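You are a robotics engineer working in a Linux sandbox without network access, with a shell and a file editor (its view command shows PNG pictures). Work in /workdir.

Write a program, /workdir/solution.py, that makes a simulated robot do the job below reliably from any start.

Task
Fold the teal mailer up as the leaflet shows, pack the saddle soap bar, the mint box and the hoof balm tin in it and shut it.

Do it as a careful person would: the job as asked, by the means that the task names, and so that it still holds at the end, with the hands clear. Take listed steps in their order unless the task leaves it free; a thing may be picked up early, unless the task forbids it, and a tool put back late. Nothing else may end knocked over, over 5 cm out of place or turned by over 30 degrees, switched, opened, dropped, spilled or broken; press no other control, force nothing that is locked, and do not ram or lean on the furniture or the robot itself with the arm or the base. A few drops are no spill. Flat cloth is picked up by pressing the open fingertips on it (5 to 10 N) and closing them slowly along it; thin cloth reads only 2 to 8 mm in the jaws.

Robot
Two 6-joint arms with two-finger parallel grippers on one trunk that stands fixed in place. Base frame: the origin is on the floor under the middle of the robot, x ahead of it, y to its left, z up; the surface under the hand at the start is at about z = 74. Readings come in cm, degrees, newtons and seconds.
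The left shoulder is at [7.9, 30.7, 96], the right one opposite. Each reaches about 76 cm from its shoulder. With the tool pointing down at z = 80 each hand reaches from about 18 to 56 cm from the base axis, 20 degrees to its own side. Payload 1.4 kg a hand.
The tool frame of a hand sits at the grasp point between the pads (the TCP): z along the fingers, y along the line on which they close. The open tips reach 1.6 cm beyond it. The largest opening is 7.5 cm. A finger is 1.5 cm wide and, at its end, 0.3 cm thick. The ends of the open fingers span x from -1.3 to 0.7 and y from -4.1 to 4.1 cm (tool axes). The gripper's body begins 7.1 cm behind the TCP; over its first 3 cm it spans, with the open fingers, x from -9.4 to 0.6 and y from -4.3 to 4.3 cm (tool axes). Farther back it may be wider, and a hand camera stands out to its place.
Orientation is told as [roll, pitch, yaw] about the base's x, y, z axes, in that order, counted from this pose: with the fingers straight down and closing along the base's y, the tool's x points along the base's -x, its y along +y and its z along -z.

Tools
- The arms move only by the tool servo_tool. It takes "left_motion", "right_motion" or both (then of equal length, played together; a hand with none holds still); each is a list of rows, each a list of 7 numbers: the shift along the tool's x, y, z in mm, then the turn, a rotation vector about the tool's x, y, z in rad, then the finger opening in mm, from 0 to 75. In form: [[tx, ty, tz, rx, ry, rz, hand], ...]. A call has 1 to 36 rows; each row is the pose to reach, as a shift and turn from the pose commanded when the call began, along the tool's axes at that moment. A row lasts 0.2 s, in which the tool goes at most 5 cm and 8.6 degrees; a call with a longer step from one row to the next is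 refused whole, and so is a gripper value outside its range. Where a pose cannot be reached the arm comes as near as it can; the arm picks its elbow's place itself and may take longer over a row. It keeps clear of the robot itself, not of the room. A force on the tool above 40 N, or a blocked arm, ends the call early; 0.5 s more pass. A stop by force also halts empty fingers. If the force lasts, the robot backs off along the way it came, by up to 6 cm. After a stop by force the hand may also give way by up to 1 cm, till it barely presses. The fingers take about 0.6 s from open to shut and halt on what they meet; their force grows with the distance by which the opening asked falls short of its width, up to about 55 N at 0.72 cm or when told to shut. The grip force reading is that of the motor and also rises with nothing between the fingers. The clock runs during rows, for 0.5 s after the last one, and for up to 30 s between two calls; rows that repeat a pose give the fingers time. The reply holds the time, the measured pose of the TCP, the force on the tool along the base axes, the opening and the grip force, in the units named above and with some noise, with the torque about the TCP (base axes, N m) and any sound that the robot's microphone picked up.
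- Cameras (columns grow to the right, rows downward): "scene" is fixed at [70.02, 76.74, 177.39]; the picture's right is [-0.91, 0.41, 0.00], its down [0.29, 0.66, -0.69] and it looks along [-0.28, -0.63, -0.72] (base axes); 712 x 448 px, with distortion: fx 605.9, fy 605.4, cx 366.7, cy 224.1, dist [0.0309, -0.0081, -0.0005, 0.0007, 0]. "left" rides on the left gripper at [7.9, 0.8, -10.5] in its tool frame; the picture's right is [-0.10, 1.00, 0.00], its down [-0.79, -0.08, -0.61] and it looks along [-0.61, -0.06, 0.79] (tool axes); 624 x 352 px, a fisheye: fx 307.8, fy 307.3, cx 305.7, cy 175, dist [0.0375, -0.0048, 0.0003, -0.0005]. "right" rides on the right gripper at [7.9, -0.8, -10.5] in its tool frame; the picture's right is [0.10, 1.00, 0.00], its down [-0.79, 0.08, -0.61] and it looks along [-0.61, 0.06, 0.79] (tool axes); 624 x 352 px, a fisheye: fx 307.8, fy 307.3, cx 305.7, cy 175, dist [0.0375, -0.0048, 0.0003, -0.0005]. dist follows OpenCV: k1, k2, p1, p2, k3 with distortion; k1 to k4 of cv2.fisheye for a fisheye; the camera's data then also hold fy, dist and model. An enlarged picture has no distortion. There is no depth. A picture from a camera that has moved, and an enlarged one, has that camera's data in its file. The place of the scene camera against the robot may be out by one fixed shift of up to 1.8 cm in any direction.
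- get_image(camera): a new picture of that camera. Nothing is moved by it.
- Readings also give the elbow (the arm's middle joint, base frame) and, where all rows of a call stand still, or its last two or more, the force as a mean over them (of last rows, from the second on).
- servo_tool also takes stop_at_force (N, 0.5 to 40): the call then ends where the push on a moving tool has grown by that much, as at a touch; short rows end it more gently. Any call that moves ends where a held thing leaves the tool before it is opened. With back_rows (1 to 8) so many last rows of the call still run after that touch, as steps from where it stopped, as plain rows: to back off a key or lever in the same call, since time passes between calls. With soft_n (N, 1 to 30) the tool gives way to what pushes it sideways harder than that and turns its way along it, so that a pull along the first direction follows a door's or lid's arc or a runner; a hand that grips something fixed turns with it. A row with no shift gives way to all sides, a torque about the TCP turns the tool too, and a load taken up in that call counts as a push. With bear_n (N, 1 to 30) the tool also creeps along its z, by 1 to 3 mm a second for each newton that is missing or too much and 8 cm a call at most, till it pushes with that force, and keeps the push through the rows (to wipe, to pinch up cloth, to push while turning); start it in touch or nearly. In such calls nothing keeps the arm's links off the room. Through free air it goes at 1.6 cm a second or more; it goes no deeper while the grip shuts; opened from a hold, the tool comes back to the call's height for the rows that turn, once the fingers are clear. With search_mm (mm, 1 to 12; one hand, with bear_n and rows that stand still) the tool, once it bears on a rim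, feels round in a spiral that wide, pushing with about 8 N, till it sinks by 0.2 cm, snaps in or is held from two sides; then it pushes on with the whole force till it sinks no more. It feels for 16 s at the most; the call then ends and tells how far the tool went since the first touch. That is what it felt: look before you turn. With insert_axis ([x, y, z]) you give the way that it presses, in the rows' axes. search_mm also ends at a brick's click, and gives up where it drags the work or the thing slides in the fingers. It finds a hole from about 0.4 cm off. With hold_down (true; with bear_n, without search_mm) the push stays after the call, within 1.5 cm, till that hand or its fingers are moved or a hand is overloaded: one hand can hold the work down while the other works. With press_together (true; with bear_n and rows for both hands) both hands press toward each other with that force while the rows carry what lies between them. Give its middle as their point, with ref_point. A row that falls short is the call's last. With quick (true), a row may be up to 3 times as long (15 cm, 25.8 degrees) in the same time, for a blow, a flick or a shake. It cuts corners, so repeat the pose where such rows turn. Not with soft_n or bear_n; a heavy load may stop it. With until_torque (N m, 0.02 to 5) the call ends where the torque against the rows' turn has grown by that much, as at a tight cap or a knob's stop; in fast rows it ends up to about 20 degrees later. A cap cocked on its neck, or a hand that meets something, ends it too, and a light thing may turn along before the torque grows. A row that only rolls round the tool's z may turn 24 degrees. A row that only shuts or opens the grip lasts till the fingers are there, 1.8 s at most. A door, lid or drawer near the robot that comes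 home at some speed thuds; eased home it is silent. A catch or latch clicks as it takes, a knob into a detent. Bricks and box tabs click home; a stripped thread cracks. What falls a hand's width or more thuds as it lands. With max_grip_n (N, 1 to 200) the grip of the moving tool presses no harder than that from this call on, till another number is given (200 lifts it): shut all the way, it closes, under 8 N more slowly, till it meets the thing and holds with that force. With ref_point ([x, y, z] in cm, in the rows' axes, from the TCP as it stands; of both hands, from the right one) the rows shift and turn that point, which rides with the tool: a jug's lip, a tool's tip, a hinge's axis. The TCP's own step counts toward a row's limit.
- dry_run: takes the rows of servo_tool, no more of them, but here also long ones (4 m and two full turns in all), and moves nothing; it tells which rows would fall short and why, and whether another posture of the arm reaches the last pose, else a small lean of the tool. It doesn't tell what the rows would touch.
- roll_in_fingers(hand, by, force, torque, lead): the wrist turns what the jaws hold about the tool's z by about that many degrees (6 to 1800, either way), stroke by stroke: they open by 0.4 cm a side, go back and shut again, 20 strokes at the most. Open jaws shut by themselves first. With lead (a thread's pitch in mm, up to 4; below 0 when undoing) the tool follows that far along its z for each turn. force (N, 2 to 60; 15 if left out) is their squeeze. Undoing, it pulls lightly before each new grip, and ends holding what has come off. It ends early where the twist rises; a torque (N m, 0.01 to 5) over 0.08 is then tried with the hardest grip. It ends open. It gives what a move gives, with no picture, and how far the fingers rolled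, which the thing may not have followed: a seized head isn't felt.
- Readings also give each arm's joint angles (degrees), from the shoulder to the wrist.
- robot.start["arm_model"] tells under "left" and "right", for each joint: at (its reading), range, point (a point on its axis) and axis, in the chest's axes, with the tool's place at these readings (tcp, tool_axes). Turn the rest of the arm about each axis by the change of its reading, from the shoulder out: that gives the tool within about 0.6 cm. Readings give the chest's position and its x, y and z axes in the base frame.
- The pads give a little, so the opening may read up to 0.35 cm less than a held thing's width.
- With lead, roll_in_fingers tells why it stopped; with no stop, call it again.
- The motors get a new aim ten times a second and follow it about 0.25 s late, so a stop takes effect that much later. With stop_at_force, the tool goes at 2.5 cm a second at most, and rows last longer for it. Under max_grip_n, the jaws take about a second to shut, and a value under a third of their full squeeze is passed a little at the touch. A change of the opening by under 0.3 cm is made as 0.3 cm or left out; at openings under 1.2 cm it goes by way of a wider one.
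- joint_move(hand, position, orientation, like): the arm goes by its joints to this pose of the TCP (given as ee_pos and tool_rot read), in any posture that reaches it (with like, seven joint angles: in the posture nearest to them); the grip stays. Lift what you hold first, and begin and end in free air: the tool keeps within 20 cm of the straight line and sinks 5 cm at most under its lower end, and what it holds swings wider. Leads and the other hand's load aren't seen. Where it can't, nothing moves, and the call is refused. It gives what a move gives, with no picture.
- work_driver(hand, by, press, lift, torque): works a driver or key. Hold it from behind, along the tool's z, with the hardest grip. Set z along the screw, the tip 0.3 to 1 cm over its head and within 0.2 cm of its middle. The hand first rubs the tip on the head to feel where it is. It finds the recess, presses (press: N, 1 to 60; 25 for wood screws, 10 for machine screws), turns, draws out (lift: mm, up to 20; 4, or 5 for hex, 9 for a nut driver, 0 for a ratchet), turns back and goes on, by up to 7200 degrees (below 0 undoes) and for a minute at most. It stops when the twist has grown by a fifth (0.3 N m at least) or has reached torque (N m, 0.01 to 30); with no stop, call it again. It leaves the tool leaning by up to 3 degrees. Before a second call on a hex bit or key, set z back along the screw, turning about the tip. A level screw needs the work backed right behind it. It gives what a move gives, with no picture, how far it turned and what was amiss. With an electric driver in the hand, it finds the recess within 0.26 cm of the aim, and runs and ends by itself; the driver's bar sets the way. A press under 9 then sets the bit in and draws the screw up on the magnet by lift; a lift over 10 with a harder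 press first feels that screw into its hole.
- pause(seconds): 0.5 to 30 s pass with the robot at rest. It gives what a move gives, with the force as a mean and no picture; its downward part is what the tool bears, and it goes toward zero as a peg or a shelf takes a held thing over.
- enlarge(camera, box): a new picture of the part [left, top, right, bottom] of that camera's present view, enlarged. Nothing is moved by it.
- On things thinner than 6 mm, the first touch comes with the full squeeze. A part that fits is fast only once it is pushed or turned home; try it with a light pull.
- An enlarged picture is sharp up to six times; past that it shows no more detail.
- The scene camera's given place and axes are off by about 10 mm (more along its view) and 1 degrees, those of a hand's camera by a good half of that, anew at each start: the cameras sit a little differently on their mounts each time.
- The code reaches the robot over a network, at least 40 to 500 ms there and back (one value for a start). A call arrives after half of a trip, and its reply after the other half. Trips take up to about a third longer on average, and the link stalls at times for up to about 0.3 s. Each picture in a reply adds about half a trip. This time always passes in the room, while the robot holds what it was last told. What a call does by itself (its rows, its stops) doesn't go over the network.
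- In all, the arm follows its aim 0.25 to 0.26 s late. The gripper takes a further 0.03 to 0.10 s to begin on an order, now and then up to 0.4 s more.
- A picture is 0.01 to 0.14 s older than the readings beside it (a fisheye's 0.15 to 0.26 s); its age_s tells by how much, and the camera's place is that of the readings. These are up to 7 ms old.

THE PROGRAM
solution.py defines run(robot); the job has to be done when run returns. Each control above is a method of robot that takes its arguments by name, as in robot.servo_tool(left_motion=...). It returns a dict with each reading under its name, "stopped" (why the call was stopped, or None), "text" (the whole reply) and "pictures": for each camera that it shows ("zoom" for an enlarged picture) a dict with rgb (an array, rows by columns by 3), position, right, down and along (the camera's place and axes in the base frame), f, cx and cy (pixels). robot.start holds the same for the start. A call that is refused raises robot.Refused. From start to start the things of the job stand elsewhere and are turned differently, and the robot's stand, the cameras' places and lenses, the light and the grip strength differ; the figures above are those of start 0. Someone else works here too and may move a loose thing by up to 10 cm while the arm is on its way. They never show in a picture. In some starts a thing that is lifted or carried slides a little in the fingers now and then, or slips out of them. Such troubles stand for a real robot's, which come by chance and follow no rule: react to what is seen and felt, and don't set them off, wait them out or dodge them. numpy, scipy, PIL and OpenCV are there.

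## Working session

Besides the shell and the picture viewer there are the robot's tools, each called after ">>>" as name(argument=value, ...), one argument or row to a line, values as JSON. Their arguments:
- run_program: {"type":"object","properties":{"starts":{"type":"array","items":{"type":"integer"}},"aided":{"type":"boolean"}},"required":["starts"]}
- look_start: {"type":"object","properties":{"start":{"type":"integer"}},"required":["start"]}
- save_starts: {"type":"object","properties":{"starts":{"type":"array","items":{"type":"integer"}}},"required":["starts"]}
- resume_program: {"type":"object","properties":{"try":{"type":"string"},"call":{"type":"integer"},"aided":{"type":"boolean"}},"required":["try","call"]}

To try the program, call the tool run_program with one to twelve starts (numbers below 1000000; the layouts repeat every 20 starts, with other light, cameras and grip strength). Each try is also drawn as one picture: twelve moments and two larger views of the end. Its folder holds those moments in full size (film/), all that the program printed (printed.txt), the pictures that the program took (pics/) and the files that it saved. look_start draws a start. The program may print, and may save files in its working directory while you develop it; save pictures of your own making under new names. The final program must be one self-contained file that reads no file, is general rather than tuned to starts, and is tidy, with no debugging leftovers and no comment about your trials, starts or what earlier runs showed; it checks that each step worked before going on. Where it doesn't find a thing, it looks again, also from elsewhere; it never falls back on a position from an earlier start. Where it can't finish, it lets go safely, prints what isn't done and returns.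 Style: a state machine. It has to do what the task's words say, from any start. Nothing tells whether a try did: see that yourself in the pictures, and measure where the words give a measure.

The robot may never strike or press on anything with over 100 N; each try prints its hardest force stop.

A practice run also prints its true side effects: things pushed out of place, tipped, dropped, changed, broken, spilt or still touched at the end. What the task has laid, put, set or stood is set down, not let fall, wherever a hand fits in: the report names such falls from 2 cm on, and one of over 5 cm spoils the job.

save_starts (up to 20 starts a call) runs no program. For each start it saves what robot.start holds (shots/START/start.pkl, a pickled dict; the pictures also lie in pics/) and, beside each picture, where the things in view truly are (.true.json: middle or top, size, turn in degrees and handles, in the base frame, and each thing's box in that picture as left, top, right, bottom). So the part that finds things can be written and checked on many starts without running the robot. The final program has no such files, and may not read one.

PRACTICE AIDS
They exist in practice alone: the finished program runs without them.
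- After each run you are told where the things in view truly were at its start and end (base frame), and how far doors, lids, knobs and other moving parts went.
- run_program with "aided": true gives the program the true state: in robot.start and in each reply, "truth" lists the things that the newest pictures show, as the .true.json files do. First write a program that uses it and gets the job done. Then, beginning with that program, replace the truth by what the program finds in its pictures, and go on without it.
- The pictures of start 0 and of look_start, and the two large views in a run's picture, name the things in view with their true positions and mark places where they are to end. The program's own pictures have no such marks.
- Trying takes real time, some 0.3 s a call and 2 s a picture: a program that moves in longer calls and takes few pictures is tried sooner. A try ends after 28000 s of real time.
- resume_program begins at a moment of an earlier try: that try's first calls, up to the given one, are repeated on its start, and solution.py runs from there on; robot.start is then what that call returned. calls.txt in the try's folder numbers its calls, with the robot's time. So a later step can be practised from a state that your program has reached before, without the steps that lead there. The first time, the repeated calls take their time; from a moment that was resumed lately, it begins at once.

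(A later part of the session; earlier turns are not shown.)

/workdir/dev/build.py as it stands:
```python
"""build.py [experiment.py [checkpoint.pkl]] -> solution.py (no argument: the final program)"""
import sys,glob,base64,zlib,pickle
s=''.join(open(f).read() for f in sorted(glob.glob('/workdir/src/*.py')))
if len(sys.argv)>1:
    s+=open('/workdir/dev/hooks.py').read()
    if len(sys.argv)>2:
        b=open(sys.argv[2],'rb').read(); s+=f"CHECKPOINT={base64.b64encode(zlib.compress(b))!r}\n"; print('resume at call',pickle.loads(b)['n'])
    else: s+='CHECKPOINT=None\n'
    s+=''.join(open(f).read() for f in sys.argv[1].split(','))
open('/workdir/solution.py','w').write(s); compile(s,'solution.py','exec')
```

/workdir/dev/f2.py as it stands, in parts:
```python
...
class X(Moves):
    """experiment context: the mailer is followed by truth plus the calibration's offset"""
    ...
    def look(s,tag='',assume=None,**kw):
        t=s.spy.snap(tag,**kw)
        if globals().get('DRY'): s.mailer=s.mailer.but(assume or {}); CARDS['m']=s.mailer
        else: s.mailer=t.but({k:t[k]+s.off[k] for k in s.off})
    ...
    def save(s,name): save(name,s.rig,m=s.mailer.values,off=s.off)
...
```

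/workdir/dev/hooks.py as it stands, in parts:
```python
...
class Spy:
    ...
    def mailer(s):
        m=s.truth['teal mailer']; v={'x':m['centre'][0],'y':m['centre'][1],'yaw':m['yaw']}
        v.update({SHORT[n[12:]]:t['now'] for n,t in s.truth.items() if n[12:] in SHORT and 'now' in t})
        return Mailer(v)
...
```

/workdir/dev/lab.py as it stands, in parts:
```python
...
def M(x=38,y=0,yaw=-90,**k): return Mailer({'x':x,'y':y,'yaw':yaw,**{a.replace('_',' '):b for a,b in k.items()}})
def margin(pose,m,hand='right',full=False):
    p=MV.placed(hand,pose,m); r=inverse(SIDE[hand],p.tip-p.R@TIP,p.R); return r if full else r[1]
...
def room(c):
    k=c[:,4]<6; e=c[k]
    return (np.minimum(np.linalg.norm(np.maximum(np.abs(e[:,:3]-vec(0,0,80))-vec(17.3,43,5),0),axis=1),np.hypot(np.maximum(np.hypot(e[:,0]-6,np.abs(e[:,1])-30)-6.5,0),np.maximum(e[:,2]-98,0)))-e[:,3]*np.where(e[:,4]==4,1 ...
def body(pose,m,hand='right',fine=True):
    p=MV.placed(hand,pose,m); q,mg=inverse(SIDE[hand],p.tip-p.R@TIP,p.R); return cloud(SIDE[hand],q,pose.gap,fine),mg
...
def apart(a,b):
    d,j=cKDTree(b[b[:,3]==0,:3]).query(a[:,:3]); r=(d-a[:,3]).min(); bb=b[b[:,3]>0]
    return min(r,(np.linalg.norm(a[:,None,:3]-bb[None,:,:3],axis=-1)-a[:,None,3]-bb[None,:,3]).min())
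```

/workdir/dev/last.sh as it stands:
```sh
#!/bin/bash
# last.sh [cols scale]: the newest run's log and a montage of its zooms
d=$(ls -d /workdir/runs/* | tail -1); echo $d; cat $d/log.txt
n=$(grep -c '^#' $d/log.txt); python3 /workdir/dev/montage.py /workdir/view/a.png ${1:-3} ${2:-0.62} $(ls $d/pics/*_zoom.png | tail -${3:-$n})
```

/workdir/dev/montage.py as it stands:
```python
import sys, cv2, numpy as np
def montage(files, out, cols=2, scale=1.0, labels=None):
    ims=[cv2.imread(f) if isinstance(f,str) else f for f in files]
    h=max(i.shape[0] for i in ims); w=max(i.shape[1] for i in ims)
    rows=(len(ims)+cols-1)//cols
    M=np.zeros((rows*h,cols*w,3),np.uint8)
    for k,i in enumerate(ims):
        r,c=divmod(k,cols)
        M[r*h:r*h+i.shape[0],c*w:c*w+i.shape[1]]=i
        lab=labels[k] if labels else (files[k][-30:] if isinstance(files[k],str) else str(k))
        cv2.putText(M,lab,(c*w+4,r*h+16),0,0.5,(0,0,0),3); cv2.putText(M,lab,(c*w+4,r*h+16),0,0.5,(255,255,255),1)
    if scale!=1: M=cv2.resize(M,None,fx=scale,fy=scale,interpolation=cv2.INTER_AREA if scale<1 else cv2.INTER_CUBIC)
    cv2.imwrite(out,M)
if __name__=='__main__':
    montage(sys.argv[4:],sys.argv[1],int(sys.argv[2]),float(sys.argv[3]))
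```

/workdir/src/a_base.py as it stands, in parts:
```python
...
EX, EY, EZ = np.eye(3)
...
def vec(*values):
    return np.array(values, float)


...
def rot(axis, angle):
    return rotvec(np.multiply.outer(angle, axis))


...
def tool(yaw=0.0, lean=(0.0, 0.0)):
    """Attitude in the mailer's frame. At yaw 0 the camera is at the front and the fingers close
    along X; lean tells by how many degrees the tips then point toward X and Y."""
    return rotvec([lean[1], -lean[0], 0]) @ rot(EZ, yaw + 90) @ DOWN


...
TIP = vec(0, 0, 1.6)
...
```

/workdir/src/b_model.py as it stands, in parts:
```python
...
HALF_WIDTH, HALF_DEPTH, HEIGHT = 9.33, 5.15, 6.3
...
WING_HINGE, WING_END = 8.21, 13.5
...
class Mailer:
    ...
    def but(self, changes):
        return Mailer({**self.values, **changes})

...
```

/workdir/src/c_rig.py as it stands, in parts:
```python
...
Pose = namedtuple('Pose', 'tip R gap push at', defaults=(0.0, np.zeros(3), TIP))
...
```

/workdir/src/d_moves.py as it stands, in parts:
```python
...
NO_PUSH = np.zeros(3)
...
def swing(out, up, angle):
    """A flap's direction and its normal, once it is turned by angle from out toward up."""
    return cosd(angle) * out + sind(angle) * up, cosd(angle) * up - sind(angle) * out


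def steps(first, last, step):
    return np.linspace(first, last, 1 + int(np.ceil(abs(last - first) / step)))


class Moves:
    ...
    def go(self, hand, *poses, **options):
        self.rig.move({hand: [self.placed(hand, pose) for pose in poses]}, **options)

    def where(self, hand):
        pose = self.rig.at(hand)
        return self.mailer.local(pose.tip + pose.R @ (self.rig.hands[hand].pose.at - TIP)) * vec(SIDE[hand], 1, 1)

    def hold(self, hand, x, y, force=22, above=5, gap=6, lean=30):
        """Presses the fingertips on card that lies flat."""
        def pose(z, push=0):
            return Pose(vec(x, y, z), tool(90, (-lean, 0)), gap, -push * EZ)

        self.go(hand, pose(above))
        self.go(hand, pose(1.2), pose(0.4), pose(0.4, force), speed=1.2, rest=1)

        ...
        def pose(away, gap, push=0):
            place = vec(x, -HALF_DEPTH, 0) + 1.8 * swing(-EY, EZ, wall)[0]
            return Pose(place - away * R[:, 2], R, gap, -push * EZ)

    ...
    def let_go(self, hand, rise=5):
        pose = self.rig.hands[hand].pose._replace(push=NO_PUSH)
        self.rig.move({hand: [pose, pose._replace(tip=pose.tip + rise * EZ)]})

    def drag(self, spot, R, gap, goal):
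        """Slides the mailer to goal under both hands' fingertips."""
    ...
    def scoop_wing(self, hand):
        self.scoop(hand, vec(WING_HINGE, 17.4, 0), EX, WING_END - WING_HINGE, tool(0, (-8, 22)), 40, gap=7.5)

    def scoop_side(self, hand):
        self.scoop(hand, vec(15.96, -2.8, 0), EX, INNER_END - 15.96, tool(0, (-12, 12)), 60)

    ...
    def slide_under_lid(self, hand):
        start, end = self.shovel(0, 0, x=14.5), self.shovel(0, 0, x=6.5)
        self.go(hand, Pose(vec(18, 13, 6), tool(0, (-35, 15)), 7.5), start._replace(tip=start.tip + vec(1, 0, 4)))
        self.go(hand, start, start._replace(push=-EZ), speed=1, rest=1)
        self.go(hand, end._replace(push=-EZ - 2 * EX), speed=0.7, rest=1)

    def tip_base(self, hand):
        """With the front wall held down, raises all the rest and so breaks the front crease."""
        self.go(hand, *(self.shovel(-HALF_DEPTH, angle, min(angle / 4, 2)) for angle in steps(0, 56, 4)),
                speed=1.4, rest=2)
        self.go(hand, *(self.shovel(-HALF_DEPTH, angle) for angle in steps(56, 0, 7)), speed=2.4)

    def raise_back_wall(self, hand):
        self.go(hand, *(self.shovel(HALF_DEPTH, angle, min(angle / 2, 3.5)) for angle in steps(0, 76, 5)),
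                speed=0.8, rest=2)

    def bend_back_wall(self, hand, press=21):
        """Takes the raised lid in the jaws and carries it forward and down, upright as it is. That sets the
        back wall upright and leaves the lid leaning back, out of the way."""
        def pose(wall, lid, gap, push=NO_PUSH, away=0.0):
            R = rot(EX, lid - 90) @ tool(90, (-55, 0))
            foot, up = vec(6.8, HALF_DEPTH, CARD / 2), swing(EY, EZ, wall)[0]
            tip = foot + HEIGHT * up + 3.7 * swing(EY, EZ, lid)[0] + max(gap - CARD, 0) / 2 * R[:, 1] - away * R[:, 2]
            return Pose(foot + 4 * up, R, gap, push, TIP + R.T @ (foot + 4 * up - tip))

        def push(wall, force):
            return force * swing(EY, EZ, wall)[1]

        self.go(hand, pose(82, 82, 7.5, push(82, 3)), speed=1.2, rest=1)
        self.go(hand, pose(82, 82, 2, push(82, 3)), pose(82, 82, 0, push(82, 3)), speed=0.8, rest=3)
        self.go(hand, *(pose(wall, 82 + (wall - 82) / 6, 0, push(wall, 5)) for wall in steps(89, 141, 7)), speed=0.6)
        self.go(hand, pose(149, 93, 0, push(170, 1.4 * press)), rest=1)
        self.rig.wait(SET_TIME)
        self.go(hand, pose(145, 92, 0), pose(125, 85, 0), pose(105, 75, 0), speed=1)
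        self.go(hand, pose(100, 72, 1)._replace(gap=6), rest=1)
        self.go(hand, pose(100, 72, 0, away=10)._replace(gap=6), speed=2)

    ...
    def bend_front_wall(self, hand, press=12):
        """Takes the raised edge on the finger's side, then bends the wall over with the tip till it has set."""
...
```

>>> resume_program(
  try="050_start7",
  call=75,
  aided=true,
)

```text
start 7: the program ran to its end; ended at 220 s after 18 calls; force stops 0; side effects: prize box front is still touched; prize box back is still touched; prize box right back ear is still touched; prize box right dust is still touched; picture: runs/051_start7/film.png
truly, at the start (base frame, cm): teal mailer middle [38.3, -1.0, 74.1], turned -90.0 degrees; saddle soap bar middle [64.7, 21.2, 74.9], turned -48.0 degrees; teal mailer inside top [38.7, -1.0, 74.3], turned -90.0 degrees; mint box middle [52.5, 30.1, 74.8], turned 78.0 degrees; hoof balm tin middle [36.5, -51.7, 74.9], turned 162.0 degrees; teal mailer right front ear middle [30.0, -12.2, 74.1], turned to -0.0 degrees (shut 90.0, open 0.0); teal mailer right outer wall middle [38.2, -13.5, 74.1], turned to -0.0 degrees (shut 90.0, open 0.0); teal mailer right wall top middle [38.2, -17.0, 74.1], turned to -0.0 degrees (shut 90.0, open 0.0); teal mailer left front ear middle [30.2, 10.3, 74.1], turned to -0.0 degrees (shut 90.0, open 0.0); teal mailer front wall middle [30.0, -1.0, 74.1], turned to 0.0 degrees (shut 90.0, open 0.0); teal mailer right inner wall middle [38.2, -20.4, 74.1], turned to -0.0 degrees (shut 90.0, open 0.0); teal mailer left outer wall middle [38.3, 11.5, 74.1], turned to -0.0 degrees (shut 90.0, open 0.0); teal mailer left wall top middle [38.3, 15.0, 74.1], turned to -0.0 degrees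 (shut 90.0, open 0.0); teal mailer left inner wall middle [38.4, 18.4, 74.1], turned to -0.0 degrees (shut 90.0, open 0.0); teal mailer right back ear middle [46.4, -12.3, 74.1], turned to 0.0 degrees (shut 90.0, open 0.0); teal mailer left back ear middle [46.5, 10.2, 74.1], turned to 0.0 degrees (shut 90.0, open 0.0)
truly, at the end (base frame, cm): teal mailer middle [37.0, -0.7, 74.2], turned -95.0 degrees; saddle soap bar middle [64.7, 21.2, 74.9], turned -48.0 degrees; teal mailer inside top [37.4, -0.8, 74.4], turned -95.0 degrees; mint box middle [52.5, 30.1, 74.8], turned 78.0 degrees; hoof balm tin middle [36.5, -51.7, 74.9], turned 162.0 degrees; teal mailer front wall middle [30.8, -0.2, 77.1], turned to 70.6 degrees (shut 90.0, open 0.0); teal mailer right back ear middle [40.9, -12.3, 77.3], turned to -3.8 degrees (shut 90.0, open 0.0); teal mailer right lid wing middle [38.2, -9.4, 85.4], turned to 80.4 degrees (shut 90.0, open 0.0); teal mailer right outer wall middle [35.9, -13.2, 74.3], turned to 0.7 degrees (shut 90.0, open 0.0); teal mailer left front ear middle [31.3, 11.0, 76.8], turned to -13.2 degrees (shut 90.0, open 0.0); teal mailer right wall top middle [35.6, -16.6, 74.3], turned to -0.0 degrees (shut 90.0, open 0.0); teal mailer back wall middle [41.7, -1.1, 77.4], turned to 97.1 degrees (shut 90.0, open 0.0); teal mailer lid middle [41.2, -1.0, 85.5], turned to -5.8 degrees (shut 90.0, open 0.0); teal mailer left outer wall middle [38.1, 11.7, 74.2], turned to 0.8 degrees (shut 90.0, open 0.0); teal mailer right front ear middle [29.4, -11.3, 76.9], turned to -13.2 degrees (shut 90.0, open 0.0); teal mailer right inner wall middle [35.3, -20.0, 74.4], turned to -0.0 degrees (shut 90.0, open 0.0)
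truly, parts that move: teal mailer right front ear turns from 90 (shut) to 0 (open) degrees: -0 at the start, -28.6 to -0 on the way, -13.2 at the end; teal mailer right outer wall turns from 90 (shut) to 0 (open) degrees: -0 at the start, -0 to 5.8 on the way, 0.7 at the end; teal mailer right wall top turns from 90 (shut) to 0 (open) degrees: -0 at the start, -0 to -0 on the way, -0 at the end; teal mailer left front ear turns from 90 (shut) to 0 (open) degrees: -0 at the start, -28.6 to 1.9 on the way, -13.2 at the end; teal mailer front wall turns from 90 (shut) to 0 (open) degrees: 0 at the start, 0 to 147.3 on the way, 70.6 at the end; teal mailer right inner wall turns from 90 (shut) to 0 (open) degrees: -0 at the start, -0 to -0 on the way, -0 at the end; teal mailer left outer wall turns from 90 (shut) to 0 (open) degrees: -0 at the start, -0.1 to 8.6 on the way, 0.8 at the end; teal mailer left wall top turns from 90 (shut) to 0 (open) degrees: -0 at the start, -0 to 0.3 on the way, 0.2 at the end
```

```bash
cd /workdir; dev/last.sh 5 0.42
```

```text
/workdir/runs/051_start7
#76 t178  M(38.3,-0.3,-87) tilt0 front=87 lfe=-13 lbe=1 lw~1 rfe=-13 rw~8 ? lid,tuck
#81 t190 clasped M(38.4,-0.4,-87) tilt0 front=70 lfe=-13 lbe=1 lw~1 rfe=-13 rw~8 ? lid,tuck
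#86 t204 r[ 7.2  9.5 11.5] e[0.4 2.4 3.3] g7.50/0 M(37.7,0.2,-83) tilt40 front=109 back=4 lid=1 lfe=-13 lbe~1 lw~1 lo=8 rfe=-13 rbe=-1 rw=14 ro=6 ? tuck
#88 t208 r[7.3 6.9 5. ] e[0.5 1.2 0.9] g7.50/0 M(37.5,0.2,-83) tilt43 front=112 back=2 lid=-2 lfe=-13 lbe~1 lw~1 lo=8 rfe~-13 rbe=1 rw=72 ro=6 ? tuck
#90 t211 r[7.  4.4 5.3] e[ 0.2 -1.3  1.2] g0.36/51 M(37.9,0.3,-83) tilt38 front=107 back=36 lid=-7 lfe=-13 lbe~1 lw~1 lo=9 rfe~-13 rbe=3 rw=80 ro=4 ? tuck
#92 t216 r[7.7 6.2 4.4] e[0.9 4.2 1.7] g0.24/51 M(38.3,0.2,-84) tilt25 front=94 back=77 lid=-8 lfe=-13 lbe~1 lw~1 lo=6 rfe=-13 rbe=6 rw=81 ro=4 ? tuck
   ! 93 stopped in row 12 (right hand): the arm was blocked; the commanded pose is now the measured one []
9, 93, 0, push(170, 1.4 * press)), rest=1)
    ~~~~~~~^^^^^^^^^^^^^^^^^^^^^^^^^^^^^^^^^^^^^^^^^^^^^^^^^^^^^^^^
  File "solution.py", line 914, in go
    super().go(hand,*poses,**o)
    ~~~~~~~~~~^^^^^^^^^^^^^^^^^
  File "solution.py", line 612, in go
    self.rig.move({hand: [self.placed(hand, pose) for pose in poses]}, **options)
    ~~~~~~~~~~~~~^^^^^^^^^^^^^^^^^^^^^^^^^^^^^^^^^^^^^^^^^^^^^^^^^^^^^^^^^^^^^^^^
  File "solution.py", line 525, in move
    self.play({hand: poses + poses[-1:] * rest for hand, poses in steps.items()}, **options)
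    ~~~~~~~~~^^^^^^^^^^^^^^^^^^^^^^^^^^^^^^^^^^^^^^^^^^^^^^^^^^^^^^^^^^^^^^^^^^^^^^^^^^^^^^^
  File "solution.py", line 533, in play
    aims = self.send(aims, options)
  File "solution.py", line 561, in send
    raise Setback(trouble)
<run_path>.Setback: stopped in row 12 (right hand): the arm was blocked; the commanded pose is now the measured one
```

View /workdir/view/a.png

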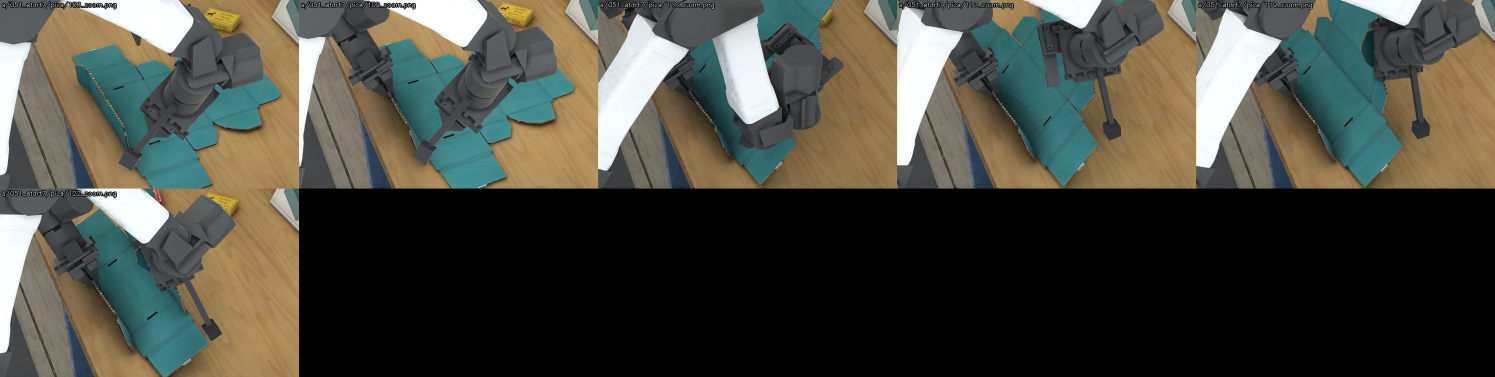

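```bash
cd /workdir
python3 - <<'E'
s=open('src/d_moves.py').read()
s=s.replace("vec(WING_HINGE, 17.4, 0), EX, WING_END - WING_HINGE, tool(0, (-8, 22)), 40, gap=7.5)","vec(WING_HINGE, 16.8, 0), EX, WING_END - WING_HINGE, tool(0, (-10, 13)), 40, gap=7.5)")
s=s.replace("def hold(self, hand, x, y, force=22, above=5, gap=6, lean=30):","def hold(self, hand, x, y, force=22, above=5, gap=0, lean=(-38, 0)):").replace("tool(90, (-lean, 0)), gap, -push * EZ)","tool(90, lean), gap, -push * EZ)")
s=s.replace("R = rot(EX, lid - 90) @ tool(90, (-55, 0))","R = rot(EX, lid - 90) @ tool(90, (-64, 0))")
s=s.replace("pose(wall, 82 + (wall - 82) / 6, 0, push(wall, 5))","pose(wall, 82, 0, push(wall, 5))").replace("pose(149, 93, 0, push(170, 1.4 * press))","pose(149, 82, 0, push(170, 1.4 * press))").replace("pose(145, 92, 0), pose(125, 85, 0), pose(105, 75, 0)","pose(145, 82, 0), pose(125, 75, 0), pose(105, 70, 0)").replace("pose(100, 72, 1)._replace(gap=6)","pose(100, 70, 1)._replace(gap=6)").replace("pose(100, 72, 0, away=10)","pose(100, 70, 0, away=10)")
open('src/d_moves.py','w').write(s)
E
cat > dev/g26.py <<'E'
@logged
def run(robot):
    x=X(robot); tr=dict(at=(2,3,4),half=17); x.look()
    x.hold('left',3.5,0,gap=0); x.scoop_wing('right'); x.look('wing',{'right wing':14},**tr)
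    x.slide_under_lid('right'); x.let_go('left',3); x.hold('left',2,-7.4,22,above=2.5,lean=(-30,0))
    x.tip_base('right'); x.look('down',**tr); x.let_go('left',5)
    x.hold('left',5.5,-1.5,25,above=4,lean=(-38,12)); x.look('held',{'front':19},**tr); x.save('held')
    x.trace=tr; x.raise_back_wall('right'); x.bend_back_wall('right'); x.trace=None; x.look('back',{'back':88,'lid':-30},**tr); x.save('back')
    x.let_go('left',3); x.hold('left',5.5,1.8,25,above=3); x.go('right',Pose(vec(18,-4,10),tool(70,(-38,5)),0)); x.look('held',**tr)
    x.bend_front_wall('right'); x.let_go('left',10); x.go('right',Pose(vec(20,-3,12),tool(30,(-35,0)),0)); x.look('front',{'front':86},**tr); x.save('walls')
E
python3 dev/build.py dev/f2.py,dev/g26.py runs/017_start7/ck_cal.pkl; python3 dev/dry.py
```

```text
resume at call 41
time 126
okscoop:681 reach 7.5@11/14 r [20. 64. 49. 52. 85. 20.]
scoop:682 reach 7.5@0/6 r [20. 64. 49. 52. 85. 20.]
bend_back_wall:732 reach 4.6@5/6 r [ -1.  50.  69.  83.  27. -93.]
```

>>> resume_program(
  try="017_start7",
  call=41,
  aided=true,
)

```text
start 7: the program ran to its end; ended at 172 s after 35 calls; force stops 0; side effects: prize box is still touched; picture: runs/052_start7/film.png
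truly, at the start (base frame, cm): teal mailer middle [38.3, -1.0, 74.1], turned -90.0 degrees; saddle soap bar middle [64.7, 21.2, 74.9], turned -48.0 degrees; teal mailer inside top [38.7, -1.0, 74.3], turned -90.0 degrees; mint box middle [52.5, 30.1, 74.8], turned 78.0 degrees; hoof balm tin middle [36.5, -51.7, 74.9], turned 162.0 degrees; teal mailer right front ear middle [30.0, -12.2, 74.1], turned to -0.0 degrees (shut 90.0, open 0.0); teal mailer right outer wall middle [38.2, -13.5, 74.1], turned to -0.0 degrees (shut 90.0, open 0.0); teal mailer right wall top middle [38.2, -17.0, 74.1], turned to -0.0 degrees (shut 90.0, open 0.0); teal mailer left front ear middle [30.2, 10.3, 74.1], turned to -0.0 degrees (shut 90.0, open 0.0); teal mailer front wall middle [30.0, -1.0, 74.1], turned to 0.0 degrees (shut 90.0, open 0.0); teal mailer right inner wall middle [38.2, -20.4, 74.1], turned to -0.0 degrees (shut 90.0, open 0.0); teal mailer left outer wall middle [38.3, 11.5, 74.1], turned to -0.0 degrees (shut 90.0, open 0.0); teal mailer left wall top middle [38.3, 15.0, 74.1], turned to -0.0 degrees (shut 90.0, open 0.0); teal mailer left inner wall middle [38.4, 18.4, 74.1], turned to -0.0 degrees (shut 90.0, open 0.0); teal mailer right back ear middle [46.4, -12.3, 74.1], turned to 0.0 degrees (shut 90.0, open 0.0); teal mailer left back ear middle [46.5, 10.2, 74.1], turned to 0.0 degrees (shut 90.0, open 0.0)
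truly, at the end (base frame, cm): teal mailer middle [39.1, -0.9, 74.1], turned -86.0 degrees; saddle soap bar middle [64.7, 21.2, 74.9], turned -48.0 degrees; teal mailer inside top [39.5, -0.8, 74.3], turned -86.0 degrees; mint box middle [52.5, 30.1, 74.8], turned 78.0 degrees; hoof balm tin middle [36.5, -51.7, 74.9], turned 162.0 degrees; teal mailer left outer wall middle [38.2, 11.6, 74.2], turned to 0.0 degrees (shut 90.0, open 0.0); teal mailer left front ear middle [30.1, 9.8, 74.2], turned to 0.0 degrees (shut 90.0, open 0.0); teal mailer left wall top middle [37.9, 15.1, 74.2], turned to -0.0 degrees (shut 90.0, open 0.0); teal mailer front wall middle [30.8, -1.5, 74.1], turned to 0.0 degrees (shut 90.0, open 0.0); teal mailer left back ear middle [46.4, 11.0, 74.2], turned to 0.0 degrees (shut 90.0, open 0.0); teal mailer right back ear middle [48.0, -11.5, 74.2], turned to 0.0 degrees (shut 90.0, open 0.0); teal mailer left inner wall middle [37.7, 18.5, 74.2], turned to -0.0 degrees (shut 90.0, open 0.0); teal mailer back wall middle [47.4, -0.3, 74.2], turned to -0.0 degrees (shut 90.0, open 0.0); teal mailer right outer wall middle [40.0, -13.3, 74.2], turned to 0.0 degrees (shut 90.0, open 0.0); teal mailer right wall top middle [40.2, -16.8, 74.2], turned to -0.0 degrees (shut 90.0, open 0.0); teal mailer right lid wing middle [56.2, -10.2, 74.2], turned to 0.0 degrees (shut 90.0, open 0.0)
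truly, parts that move: teal mailer right front ear turns from 90 (shut) to 0 (open) degrees: -0 at the start, -0 to -0 on the way, -0 at the end; teal mailer right outer wall turns from 90 (shut) to 0 (open) degrees: -0 at the start, -0 to -0 on the way, 0 at the end; teal mailer right wall top turns from 90 (shut) to 0 (open) degrees: -0 at the start, -0 to -0 on the way, -0 at the end; teal mailer left front ear turns from 90 (shut) to 0 (open) degrees: -0 at the start, -0 to -0 on the way, 0 at the end; teal mailer front wall turns from 90 (shut) to 0 (open) degrees: 0 at the start, 0 to 0 on the way, 0 at the end; teal mailer right inner wall turns from 90 (shut) to 0 (open) degrees: -0 at the start, -0 to -0 on the way, 0 at the end; teal mailer left outer wall turns from 90 (shut) to 0 (open) degrees: -0 at the start, -0 to -0 on the way, 0 at the end; teal mailer left wall top turns from 90 (shut) to 0 (open) degrees: -0 at the start, -0 to -0 on the way, -0 at the end
```

```bash
cd /workdir; dev/last.sh 5 0.42
```

```text
/workdir/runs/052_start7
#42 t80  M(38.3,-1.0,-90) tilt0  ? back,lid,tuck
#50 t104 wing M(38.4,-0.9,-89) tilt0  ? 
#59 t128 down M(38.9,-0.7,-86) tilt0  ? 
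#63 t137 held M(39.1,-0.8,-86) tilt0  ? tuck
saved held call 63
#65 t142 r[6.2 5.3 7.7] e[-0.6 -1.8 -0.5] g7.47/0 M(39.1,-0.8,-86) tilt0  ? lid,tuck
#67 t146 r[6.3 2.6 3.5] e[-0.5 -3.1 -0.6] g7.47/0 M(39.1,-0.8,-86) tilt0  ? lid,tuck
#69 t149 r[6.4 2.8 4.2] e[-0.4 -2.9  0.1] g0.00/36 M(39.1,-0.8,-86) tilt0  ? lid,tuck
#71 t154 r[ 7.8 -1.9  0.7] e[ 1. -4. -2.] g0.00/37 M(39.1,-0.9,-86) tilt0  ? lid,tuck
#73 t158 r[13.  -9.8 -4.4] e[  6.2 -11.6  -6.6] g0.00/36 M(39.1,-0.9,-86) tilt0  ? lid,tuck
                           ~~~~~~~~~~~~~~~~^^^^^^^^^
  File "solution.py", line 732, in bend_back_wall
    self.go(hand, pose(100, 70, 0, away=10)._replace(gap=6), speed=2)
    ~~~~~~~^^^^^^^^^^^^^^^^^^^^^^^^^^^^^^^^^^^^^^^^^^^^^^^^^^^^^^^^^^
  File "solution.py", line 914, in go
    super().go(hand,*poses,**o)
    ~~~~~~~~~~^^^^^^^^^^^^^^^^^
  File "solution.py", line 612, in go
    self.rig.move({hand: [self.placed(hand, pose) for pose in poses]}, **options)
    ~~~~~~~~~~~~~^^^^^^^^^^^^^^^^^^^^^^^^^^^^^^^^^^^^^^^^^^^^^^^^^^^^^^^^^^^^^^^^
  File "solution.py", line 525, in move
    self.play({hand: poses + poses[-1:] * rest for hand, poses in steps.items()}, **options)
    ~~~~~~~~~^^^^^^^^^^^^^^^^^^^^^^^^^^^^^^^^^^^^^^^^^^^^^^^^^^^^^^^^^^^^^^^^^^^^^^^^^^^^^^^
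  File "solution.py", line 529, in play
    raise Setback('a pose is out of reach')
<run_path>.Setback: a pose is out of reach
```

View /workdir/view/a.png

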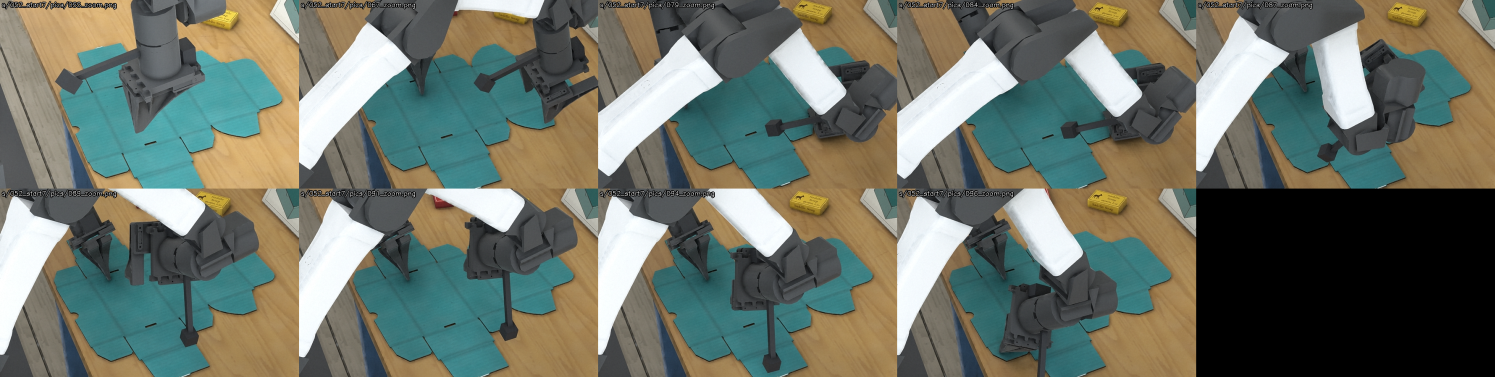

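```bash
cd /workdir
cat > /tmp/t2.py <<'E'
exec(open('/workdir/dev/lab.py').read())
def pinch(hinge,a,gap=5.8):
    T=rot(EX,a); p=vec(0,hinge,0); return Pose(p+T@(vec(12.25,17.2,0)-p),T@tool(105),gap)
for x,yaw in ((38.3,-90),(37,-90),(38,-98),(38,-105),(36,-100),(40,-105)):
    m=M(x,0,yaw)
    print(x,yaw,[round(margin(p,m),0) for p in (pinch(0,0)._replace(tip=vec(12.25,17.2,3)),pinch(0,0),pinch(-5.15,20),pinch(-5.15,56),pinch(5.15,45),pinch(5.15,95))],margin(pinch(5.15,95),m,full=True)[0].round(0),round(room(body(pinch(-5.15,56),m)[0]),1),round(room(body(pinch(5.15,95),m)[0]),1),
      'apart',round(apart(body(pinch(-5.15,56),m)[0],body(Pose(vec(2,-7.4,.3),tool(90,(-30,0)),0),m,'left')[0]),1),round(apart(body(pinch(5.15,95),m)[0],body(Pose(vec(5.5,-1.5,.3),tool(90,(-38,12)),0),m,'left')[0]),1))
E
python3 /tmp/t2.py; cat dev/f1.py
```

```text
38.3 -90 [np.float64(-2.0), np.float64(-1.0), np.float64(32.0), np.float64(40.0), np.float64(39.0), np.float64(-34.0)] [  50.   65.  139. -122.  140. -111.] 17.3 -2.1 apart 3.4 5.2
37 -90 [np.float64(3.0), np.float64(4.0), np.float64(36.0), np.float64(42.0), np.float64(40.0), np.float64(-37.0)] [  52.   66.  141. -125.  142. -111.] 16.2 -3.2 apart 3.3 5.2
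38 -98 [np.float64(7.0), np.float64(9.0), np.float64(38.0), np.float64(46.0), np.float64(47.0), np.float64(-35.0)] [  55.   66.  137. -123.  152. -115.] 16.5 -2.9 apart 4.1 5.2
38 -105 [np.float64(15.0), np.float64(16.0), np.float64(43.0), np.float64(40.0), np.float64(54.0), np.float64(-38.0)] [  58.   67.  133. -126.  162. -121.] 16.2 -3.2 apart 4.8 5.2
36 -100 [np.float64(17.0), np.float64(18.0), np.float64(46.0), np.float64(43.0), np.float64(51.0), np.float64(-40.0)] [  59.   67.  138. -128.  158. -118.] 14.8 -3.5 apart 4.1 5.2
40 -105 [np.float64(8.0), np.float64(9.0), np.float64(36.0), np.float64(42.0), np.float64(53.0), np.float64(-33.0)] [  55.   66.  131. -121.  159. -118.] 17.4 -1.5 apart 4.8 5.2
def P(m,tip,R,gap=0.,push=(0,0,0),at=TIP):
    R=m.R@R; return Pose(m.world(tip)-R@(np.array(at,float)-TIP),R,gap,m.R@np.array(push,float),np.array(at,float))
VIEWS=[((12,-4,16),0,(0,0)),((5,0,8),0,(-30,0)),((10,3,10),60,(0,0)),((8,0,8),80,(-40,0)),((6,-5,9),45,(-18,18)),((6,6,10),0,(0,25)),((3,-2,8),-45,(0,5)),((8,-11,8),0,(0,30)),((16,0,7),20,(10,0))]
def mir(s,tip,yaw,lean): return (s*tip[0],tip[1],tip[2]),tool(s*yaw,(s*lean[0],lean[1]))
def standby(m,h): return P(m,*mir(SIDE[h],(25,-6,18),0,(0,0)))
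def calibration(rig,m):
    rig.move({h:[standby(m,h)] for h in HANDS}); V=[]
    for h in HANDS:
        for v in VIEWS:
            rig.move({h:[P(m,*mir(SIDE[h],*v),gap=7.5)]},speed=3,turn=6,rest=5); V.append(rig.view(h))
        rig.move({h:[standby(m,h)]},speed=3,turn=6)
    n=[fit_camera(v,m) for v in V]; print(np.array(n)); V=[v for v,k in zip(V,n) if k>40]
    m,mis=calibrate(rig.hands,V,m); print(m['x'],m['y'],m['yaw'],mis)
    for h in HANDS: print(rig.hands[h].errors)
    rig.wait(1)
    for h,a in rig.hands.items(): a.pose=a.measured(rig.reply)._replace(gap=a.pose.gap); a.q=a.joints(a.pose)[0]
    return m
class X:
    """experiment context: the mailer is followed by truth plus the calibration's offset"""
    def __init__(s,robot):
        s.rig,more=restore(robot); s.spy=s.rig.robot; s.m=Mailer(more['m']); t=s.spy.mailer()
        s.off=more.get('off') or {k:s.m[k]-t[k] for k in ('x','y','yaw')}
    def snap(s,tag='',**kw):
        t=s.spy.snap(tag,**kw); s.m=t.but({k:t[k]+s.off[k] for k in s.off}); return s.m
    def P(s,*a,**k): return P(s.m,*a,**k)
    def go(s,left=None,right=None,**kw): s.rig.move({h:p for h,p in (('left',left),('right',right)) if p is not None},**kw)
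    def rep(s,h,tag=''): report(s.rig,s.m,h,tag)
    def tip(s,h):
        p=s.rig.at(h); return s.m.local(p.tip+p.R@(s.rig.hands[h].pose.at-TIP))
    def save(s,name): save(name,s.rig,m=s.m.values,off=s.off)
    def press(s,h,xy,R,gap=0,n=20,above=6):
        p=lambda z,f=0:s.P((*xy,z),R,gap,(0,0,-f))
        s.go(**{h:[p(above)]}); s.go(**{h:[p(1.2),p(.4),p(.4,n)]},speed=1.2,rest=1)
    def lift(s,h,up=6):
        p=s.rig.hands[h].pose._replace(push=np.zeros(3)); s.go(**{h:[p,p._replace(tip=p.tip+up*EZ)]})
def tipzoom(x,h,half=30):
    a=x.rig.hands[h]; p=a.seat[1].T@(a.pose.at-a.seat[0]); off=np.hypot(*p[:2]); u,v=vec(306,175)+308*p[:2]/off*np.arctan2(off,p[2])
    x.spy.enlarge(camera=h,box=[int(u-half*1.5),int(v-half),int(u+half*1.5),int(v+half)])
```

```bash
cd /workdir; grep -h "drag(" dev/g*.py | cut -c1-220 | head -3
python3 - <<'E'
s=open('src/d_moves.py').read()
s=s.replace('''    def scoop_side(self, hand):''','''    def tip_by_wing(self, hand):
        """Takes the flat wing by its tapering edges and lifts all but the front wall, which is held down."""
        def pose(angle, gap, push=0.0, above=0.0):
            turn, hinge = rot(EX, angle), vec(0, -HALF_DEPTH, 0)
            return Pose(hinge + turn @ (vec(12.2, 17.2, above) - hinge), turn @ tool(105), gap, push * turn[:, 2])

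        self.go(hand, pose(0, 7.5, above=3))
        self.go(hand, pose(0, 7.5, above=0.8), pose(0, 7.5), pose(0, 7.5, -4), speed=0.8, rest=2)
        self.go(hand, pose(0, 0, -4), speed=9, rest=7, max_grip_n=14)
        self.go(hand, *(pose(angle, 0, 1) for angle in steps(0, 12, 3)), speed=0.8, rest=2)
        self.go(hand, *(pose(angle, 0, 1) for angle in steps(16, 56, 4)), speed=1.4, rest=2)
        self.go(hand, *(pose(angle, 0, 0.01) for angle in steps(56, 16, 5)), speed=2, rest=2)
        self.go(hand, pose(16, 7.5), pose(16, 7.5), pose(16, 7.5, above=3), max_grip_n=200)

    def scoop_side(self, hand):''')
open('src/d_moves.py','w').write(s)
E
cat > dev/g27.py <<'E'
@logged
def run(robot):
    x=X(robot); tr=dict(at=(8,12,2),half=11); x.look()
    goal=x.mailer.but({'x':38,'y':0,'yaw':-102}); x.drag((12.5,0),tool(90,(-15,0)),5,goal); x.look('dragged',goal.values)
    x.go('right',Pose(vec(14,10,8),tool(100),7.5)); x.hold('left',2,-7.4,22,above=3,lean=(-30,0)); x.look('held'); x.save('held')
    x.trace=dict(tr,tip=45); x.tip_by_wing('right'); x.trace=None; x.look('done',**tr); x.save('tipped')
E
python3 dev/build.py dev/f2.py,dev/g27.py runs/017_start7/ck_cal.pkl; python3 dev/dry.py
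```

```text
    x.drag((18.8,0),STRADDLE,6,x.mailer.but({'x':40.5,'y':0,'yaw':-90})); x.look('dragged')
resume at call 41
time 39
ok
```

>>> resume_program(
  try="017_start7",
  call=41,
  aided=true,
)

```text
start 7: the program ran to its end; ended at 132 s after 29 calls; force stops 0; side effects: prize box front is still touched; picture: runs/053_start7/film.png
truly, at the start (base frame, cm): teal mailer middle [38.3, -1.0, 74.1], turned -90.0 degrees; saddle soap bar middle [64.7, 21.2, 74.9], turned -48.0 degrees; teal mailer inside top [38.7, -1.0, 74.3], turned -90.0 degrees; mint box middle [52.5, 30.1, 74.8], turned 78.0 degrees; hoof balm tin middle [36.5, -51.7, 74.9], turned 162.0 degrees; teal mailer right front ear middle [30.0, -12.2, 74.1], turned to -0.0 degrees (shut 90.0, open 0.0); teal mailer right outer wall middle [38.2, -13.5, 74.1], turned to -0.0 degrees (shut 90.0, open 0.0); teal mailer right wall top middle [38.2, -17.0, 74.1], turned to -0.0 degrees (shut 90.0, open 0.0); teal mailer left front ear middle [30.2, 10.3, 74.1], turned to -0.0 degrees (shut 90.0, open 0.0); teal mailer front wall middle [30.0, -1.0, 74.1], turned to 0.0 degrees (shut 90.0, open 0.0); teal mailer right inner wall middle [38.2, -20.4, 74.1], turned to -0.0 degrees (shut 90.0, open 0.0); teal mailer left outer wall middle [38.3, 11.5, 74.1], turned to -0.0 degrees (shut 90.0, open 0.0); teal mailer left wall top middle [38.3, 15.0, 74.1], turned to -0.0 degrees (shut 90.0, open 0.0); teal mailer left inner wall middle [38.4, 18.4, 74.1], turned to -0.0 degrees (shut 90.0, open 0.0); teal mailer right back ear middle [46.4, -12.3, 74.1], turned to 0.0 degrees (shut 90.0, open 0.0); teal mailer left back ear middle [46.5, 10.2, 74.1], turned to 0.0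 degrees (shut 90.0, open 0.0)
truly, at the end (base frame, cm): teal mailer middle [38.1, -0.6, 74.2], turned -99.0 degrees; saddle soap bar middle [64.7, 21.2, 74.9], turned -48.0 degrees; teal mailer inside top [38.5, -0.7, 74.3], turned -99.0 degrees; mint box middle [52.5, 30.1, 74.8], turned 78.0 degrees; hoof balm tin middle [36.5, -51.7, 74.9], turned 162.0 degrees; teal mailer front wall middle [29.9, 0.7, 74.1], turned to 0.0 degrees (shut 90.0, open 0.0); teal mailer left front ear middle [31.7, 11.8, 74.2], turned to 0.0 degrees (shut 90.0, open 0.0); teal mailer right lid wing middle [52.7, -13.5, 74.2], turned to 0.2 degrees (shut 90.0, open 0.0); teal mailer left outer wall middle [40.0, 11.8, 74.2], turned to 0.0 degrees (shut 90.0, open 0.0); teal mailer right back ear middle [44.4, -13.0, 74.2], turned to 0.0 degrees (shut 90.0, open 0.0); teal mailer right front ear middle [28.3, -10.5, 74.2], turned to 0.0 degrees (shut 90.0, open 0.0); teal mailer left wall top middle [40.5, 15.2, 74.2], turned to 0.1 degrees (shut 90.0, open 0.0); teal mailer lid middle [54.3, -3.1, 74.2], turned to 0.0 degrees (shut 90.0, open 0.0); teal mailer back wall middle [46.3, -1.9, 74.2], turned to -0.0 degrees (shut 90.0, open 0.0); teal mailer right outer wall middle [36.2, -13.0, 74.2], turned to 0.0 degrees (shut 90.0, open 0.0); teal mailer left back ear middle [47.8, 9.3, 74.2], turned to 0.0 degrees (shut 90.0, open 0.0)
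truly, parts that move: teal mailer right front ear turns from 90 (shut) to 0 (open) degrees: -0 at the start, -0 to -0 on the way, 0 at the end; teal mailer right outer wall turns from 90 (shut) to 0 (open) degrees: -0 at the start, -0 to -0 on the way, 0 at the end; teal mailer right wall top turns from 90 (shut) to 0 (open) degrees: -0 at the start, -0 to 0.1 on the way, 0.1 at the end; teal mailer left front ear turns from 90 (shut) to 0 (open) degrees: -0 at the start, -0 to -0 on the way, 0 at the end; teal mailer front wall turns from 90 (shut) to 0 (open) degrees: 0 at the start, 0 to 0 on the way, 0 at the end; teal mailer right inner wall turns from 90 (shut) to 0 (open) degrees: -0 at the start, -0 to -0 on the way, -0 at the end; teal mailer left outer wall turns from 90 (shut) to 0 (open) degrees: -0 at the start, -0 to -0 on the way, 0 at the end; teal mailer left wall top turns from 90 (shut) to 0 (open) degrees: -0 at the start, -0 to 0.1 on the way, 0.1 at the end
```

```bash
cd /workdir; dev/last.sh 5 0.42 | grep -v '#tip'
```

```text
/workdir/runs/053_start7
#42 t80  M(38.3,-1.0,-90) tilt0  ? back,lid,tuck
#47 t93 dragged M(38.1,-0.8,-99) tilt0  ? back,lid,tuck
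#51 t101 held M(38.1,-0.8,-99) tilt0  ? lid,tuck
saved held call 51
#54 t106 r[12.2 17.3 -0.1] e[ 0.   0.1 -0.1] g7.47/0 M(38.1,-0.8,-99) tilt0  ? 
#57 t111 r[13.3 17.7 -0. ] e[ 1.1  0.5 -0. ] g3.51/8 M(38.1,-0.7,-99) tilt0  ? 
   ! 59 stopped in row 3 (right hand): the held thing left the tool; the commanded pose is now the measured one ['stopped in row 3 (right hand): the held thing left the tool; the commanded pose is now the measured one']
#61 t118 r[12.  16.7  4.7] e[-0.2  0.   0. ] g0.00/39 M(38.1,-0.6,-99) tilt0  ? 
#64 t124 r[12.1  7.2 18.6] e[-0.1 -0.1  0. ] g0.00/40 M(38.1,-0.6,-99) tilt0  ? lid,tuck
#67 t129 r[12.2 16.1  6.1] e[-0.  -0.2 -0. ] g0.00/40 M(38.1,-0.6,-99) tilt0  ? 
#70 t132 done M(38.1,-0.6,-99) tilt0  ? tuck
saved tipped call 70
```

View /workdir/view/a.png

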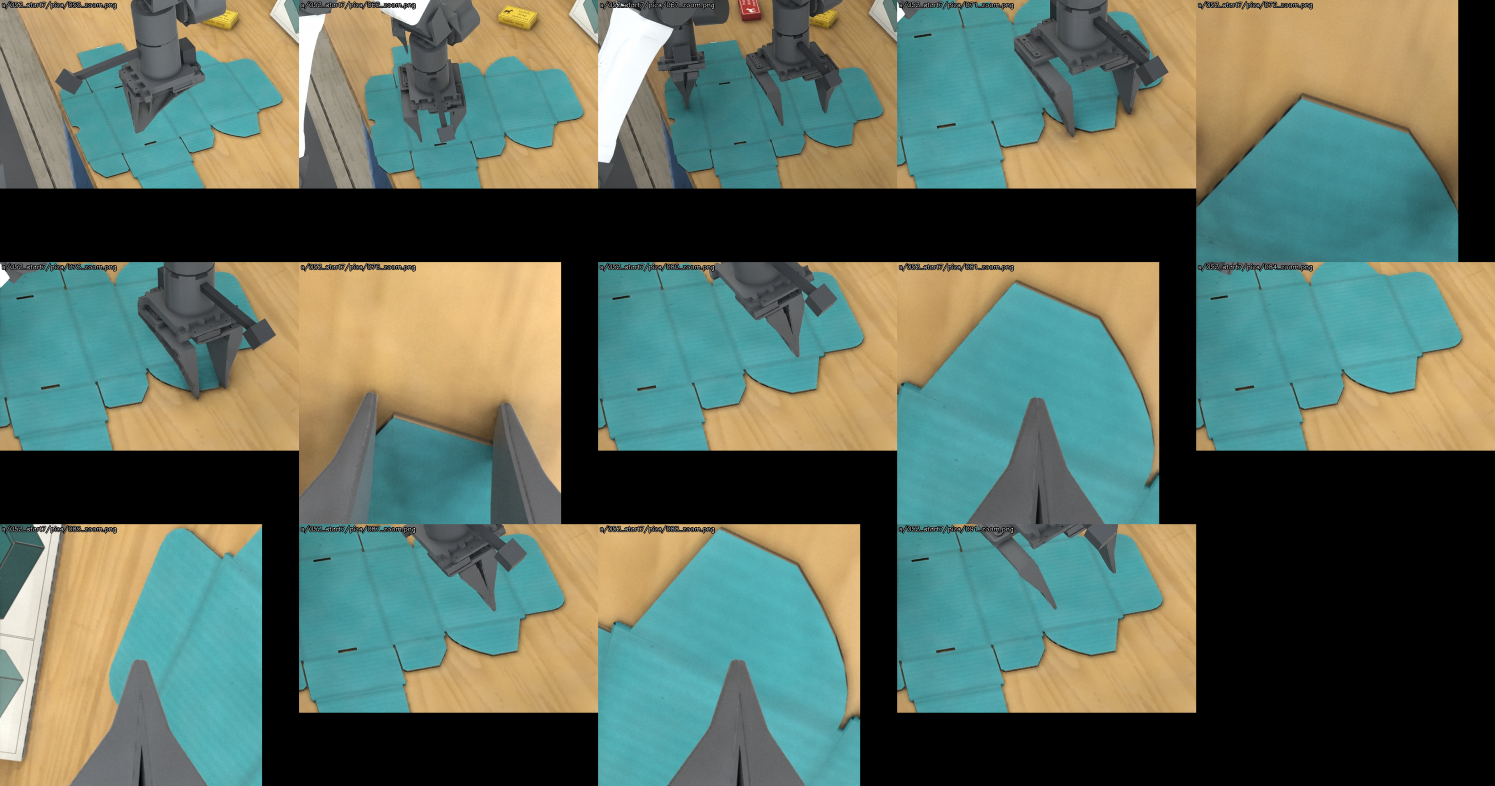

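```bash
cd /workdir
python3 - <<'E'
import re
s=open('src/d_moves.py').read()
a=s.index('    def tip_by_wing'); b=s.index('    def scoop_side')
s=s[:a]+s[b:]
open('src/d_moves.py','w').write(s)
E
cat > dev/g28.py <<'E'
def scoop2(x,hand,hinge,out,length,R,marks,N,gap=7.5,T=1.5):
    def pose(place,push=NO_PUSH): return Pose(place,R,gap,push,TIP+np.sign(out@R[:,1])*gap/2*EY)
    edge=hinge+length*out; landing=edge+0.7*out
    x.go(hand,pose(landing+3*EZ)); t,x.trace=x.trace,None
    x.go(hand,pose(landing+EZ),pose(landing+.2*EZ),pose(landing+.2*EZ,-3*EZ),speed=.6,rest=2); floor=x.where(hand)[2]*EZ; x.trace=t
    x.go(hand,pose(edge+floor,-2*out-3*EZ),pose(edge+floor,-N*out-3*EZ),speed=.3,rest=2)
    last=0
    for mark in marks:
        arc=[]
        for a in steps(last,mark,4):
            along,normal=swing(out,EZ,a); arc.append(pose(hinge+floor+length*along,-N*along+min(a/10,1)*T*normal))
        x.go(hand,*arc,speed=.4,rest=2); last=mark
    x.go(hand,pose(arc[-1].tip),pose(landing+.7*out+arc[-1].tip[2]*EZ),speed=1)
@logged
def run(robot):
    x=X(robot); tr=dict(at=(8,14,2),half=9); x.look()
    x.let_go('left',4); p=lambda z,f=0:Pose(vec(3.5,16,z),tool(90,(-32,18)),0,f*vec(-.2,0,-1))
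    x.go('left',p(4)); x.go('left',p(1.2),p(.4),p(.4,26),speed=1.2,rest=1); x.look('held')
    x.trace=dict(tr,tip=30); scoop2(x,'right',vec(WING_HINGE,17.2,0),EX,WING_END-WING_HINGE,tool(0,(-8,8)),(8,16,28,40),14); x.trace=None; x.look('done',**tr); x.save('wing')
E
python3 dev/build.py dev/f2.py,dev/g28.py runs/053_start7/ck_held.pkl; python3 dev/dry.py
```

```text
resume at call 51
time 30
okscoop2:927 aims 0.4@7/10 tip/tip
scoop2:933 aims 0.1@2/6 body/finger
scoop2:933 aims 0.2@2/5 body/finger
scoop2:933 aims 0.2@1/6 body/finger
scoop2:933 reach 7.9@3/6 r [18. 63. 49. 56. 86. 26.]; aims 0.2@2/6 finger/tip
scoop2:934 reach 7.9@0/9 r [18. 63. 49. 56. 86. 26.]; aims 0.4@0/9 finger/finger
```

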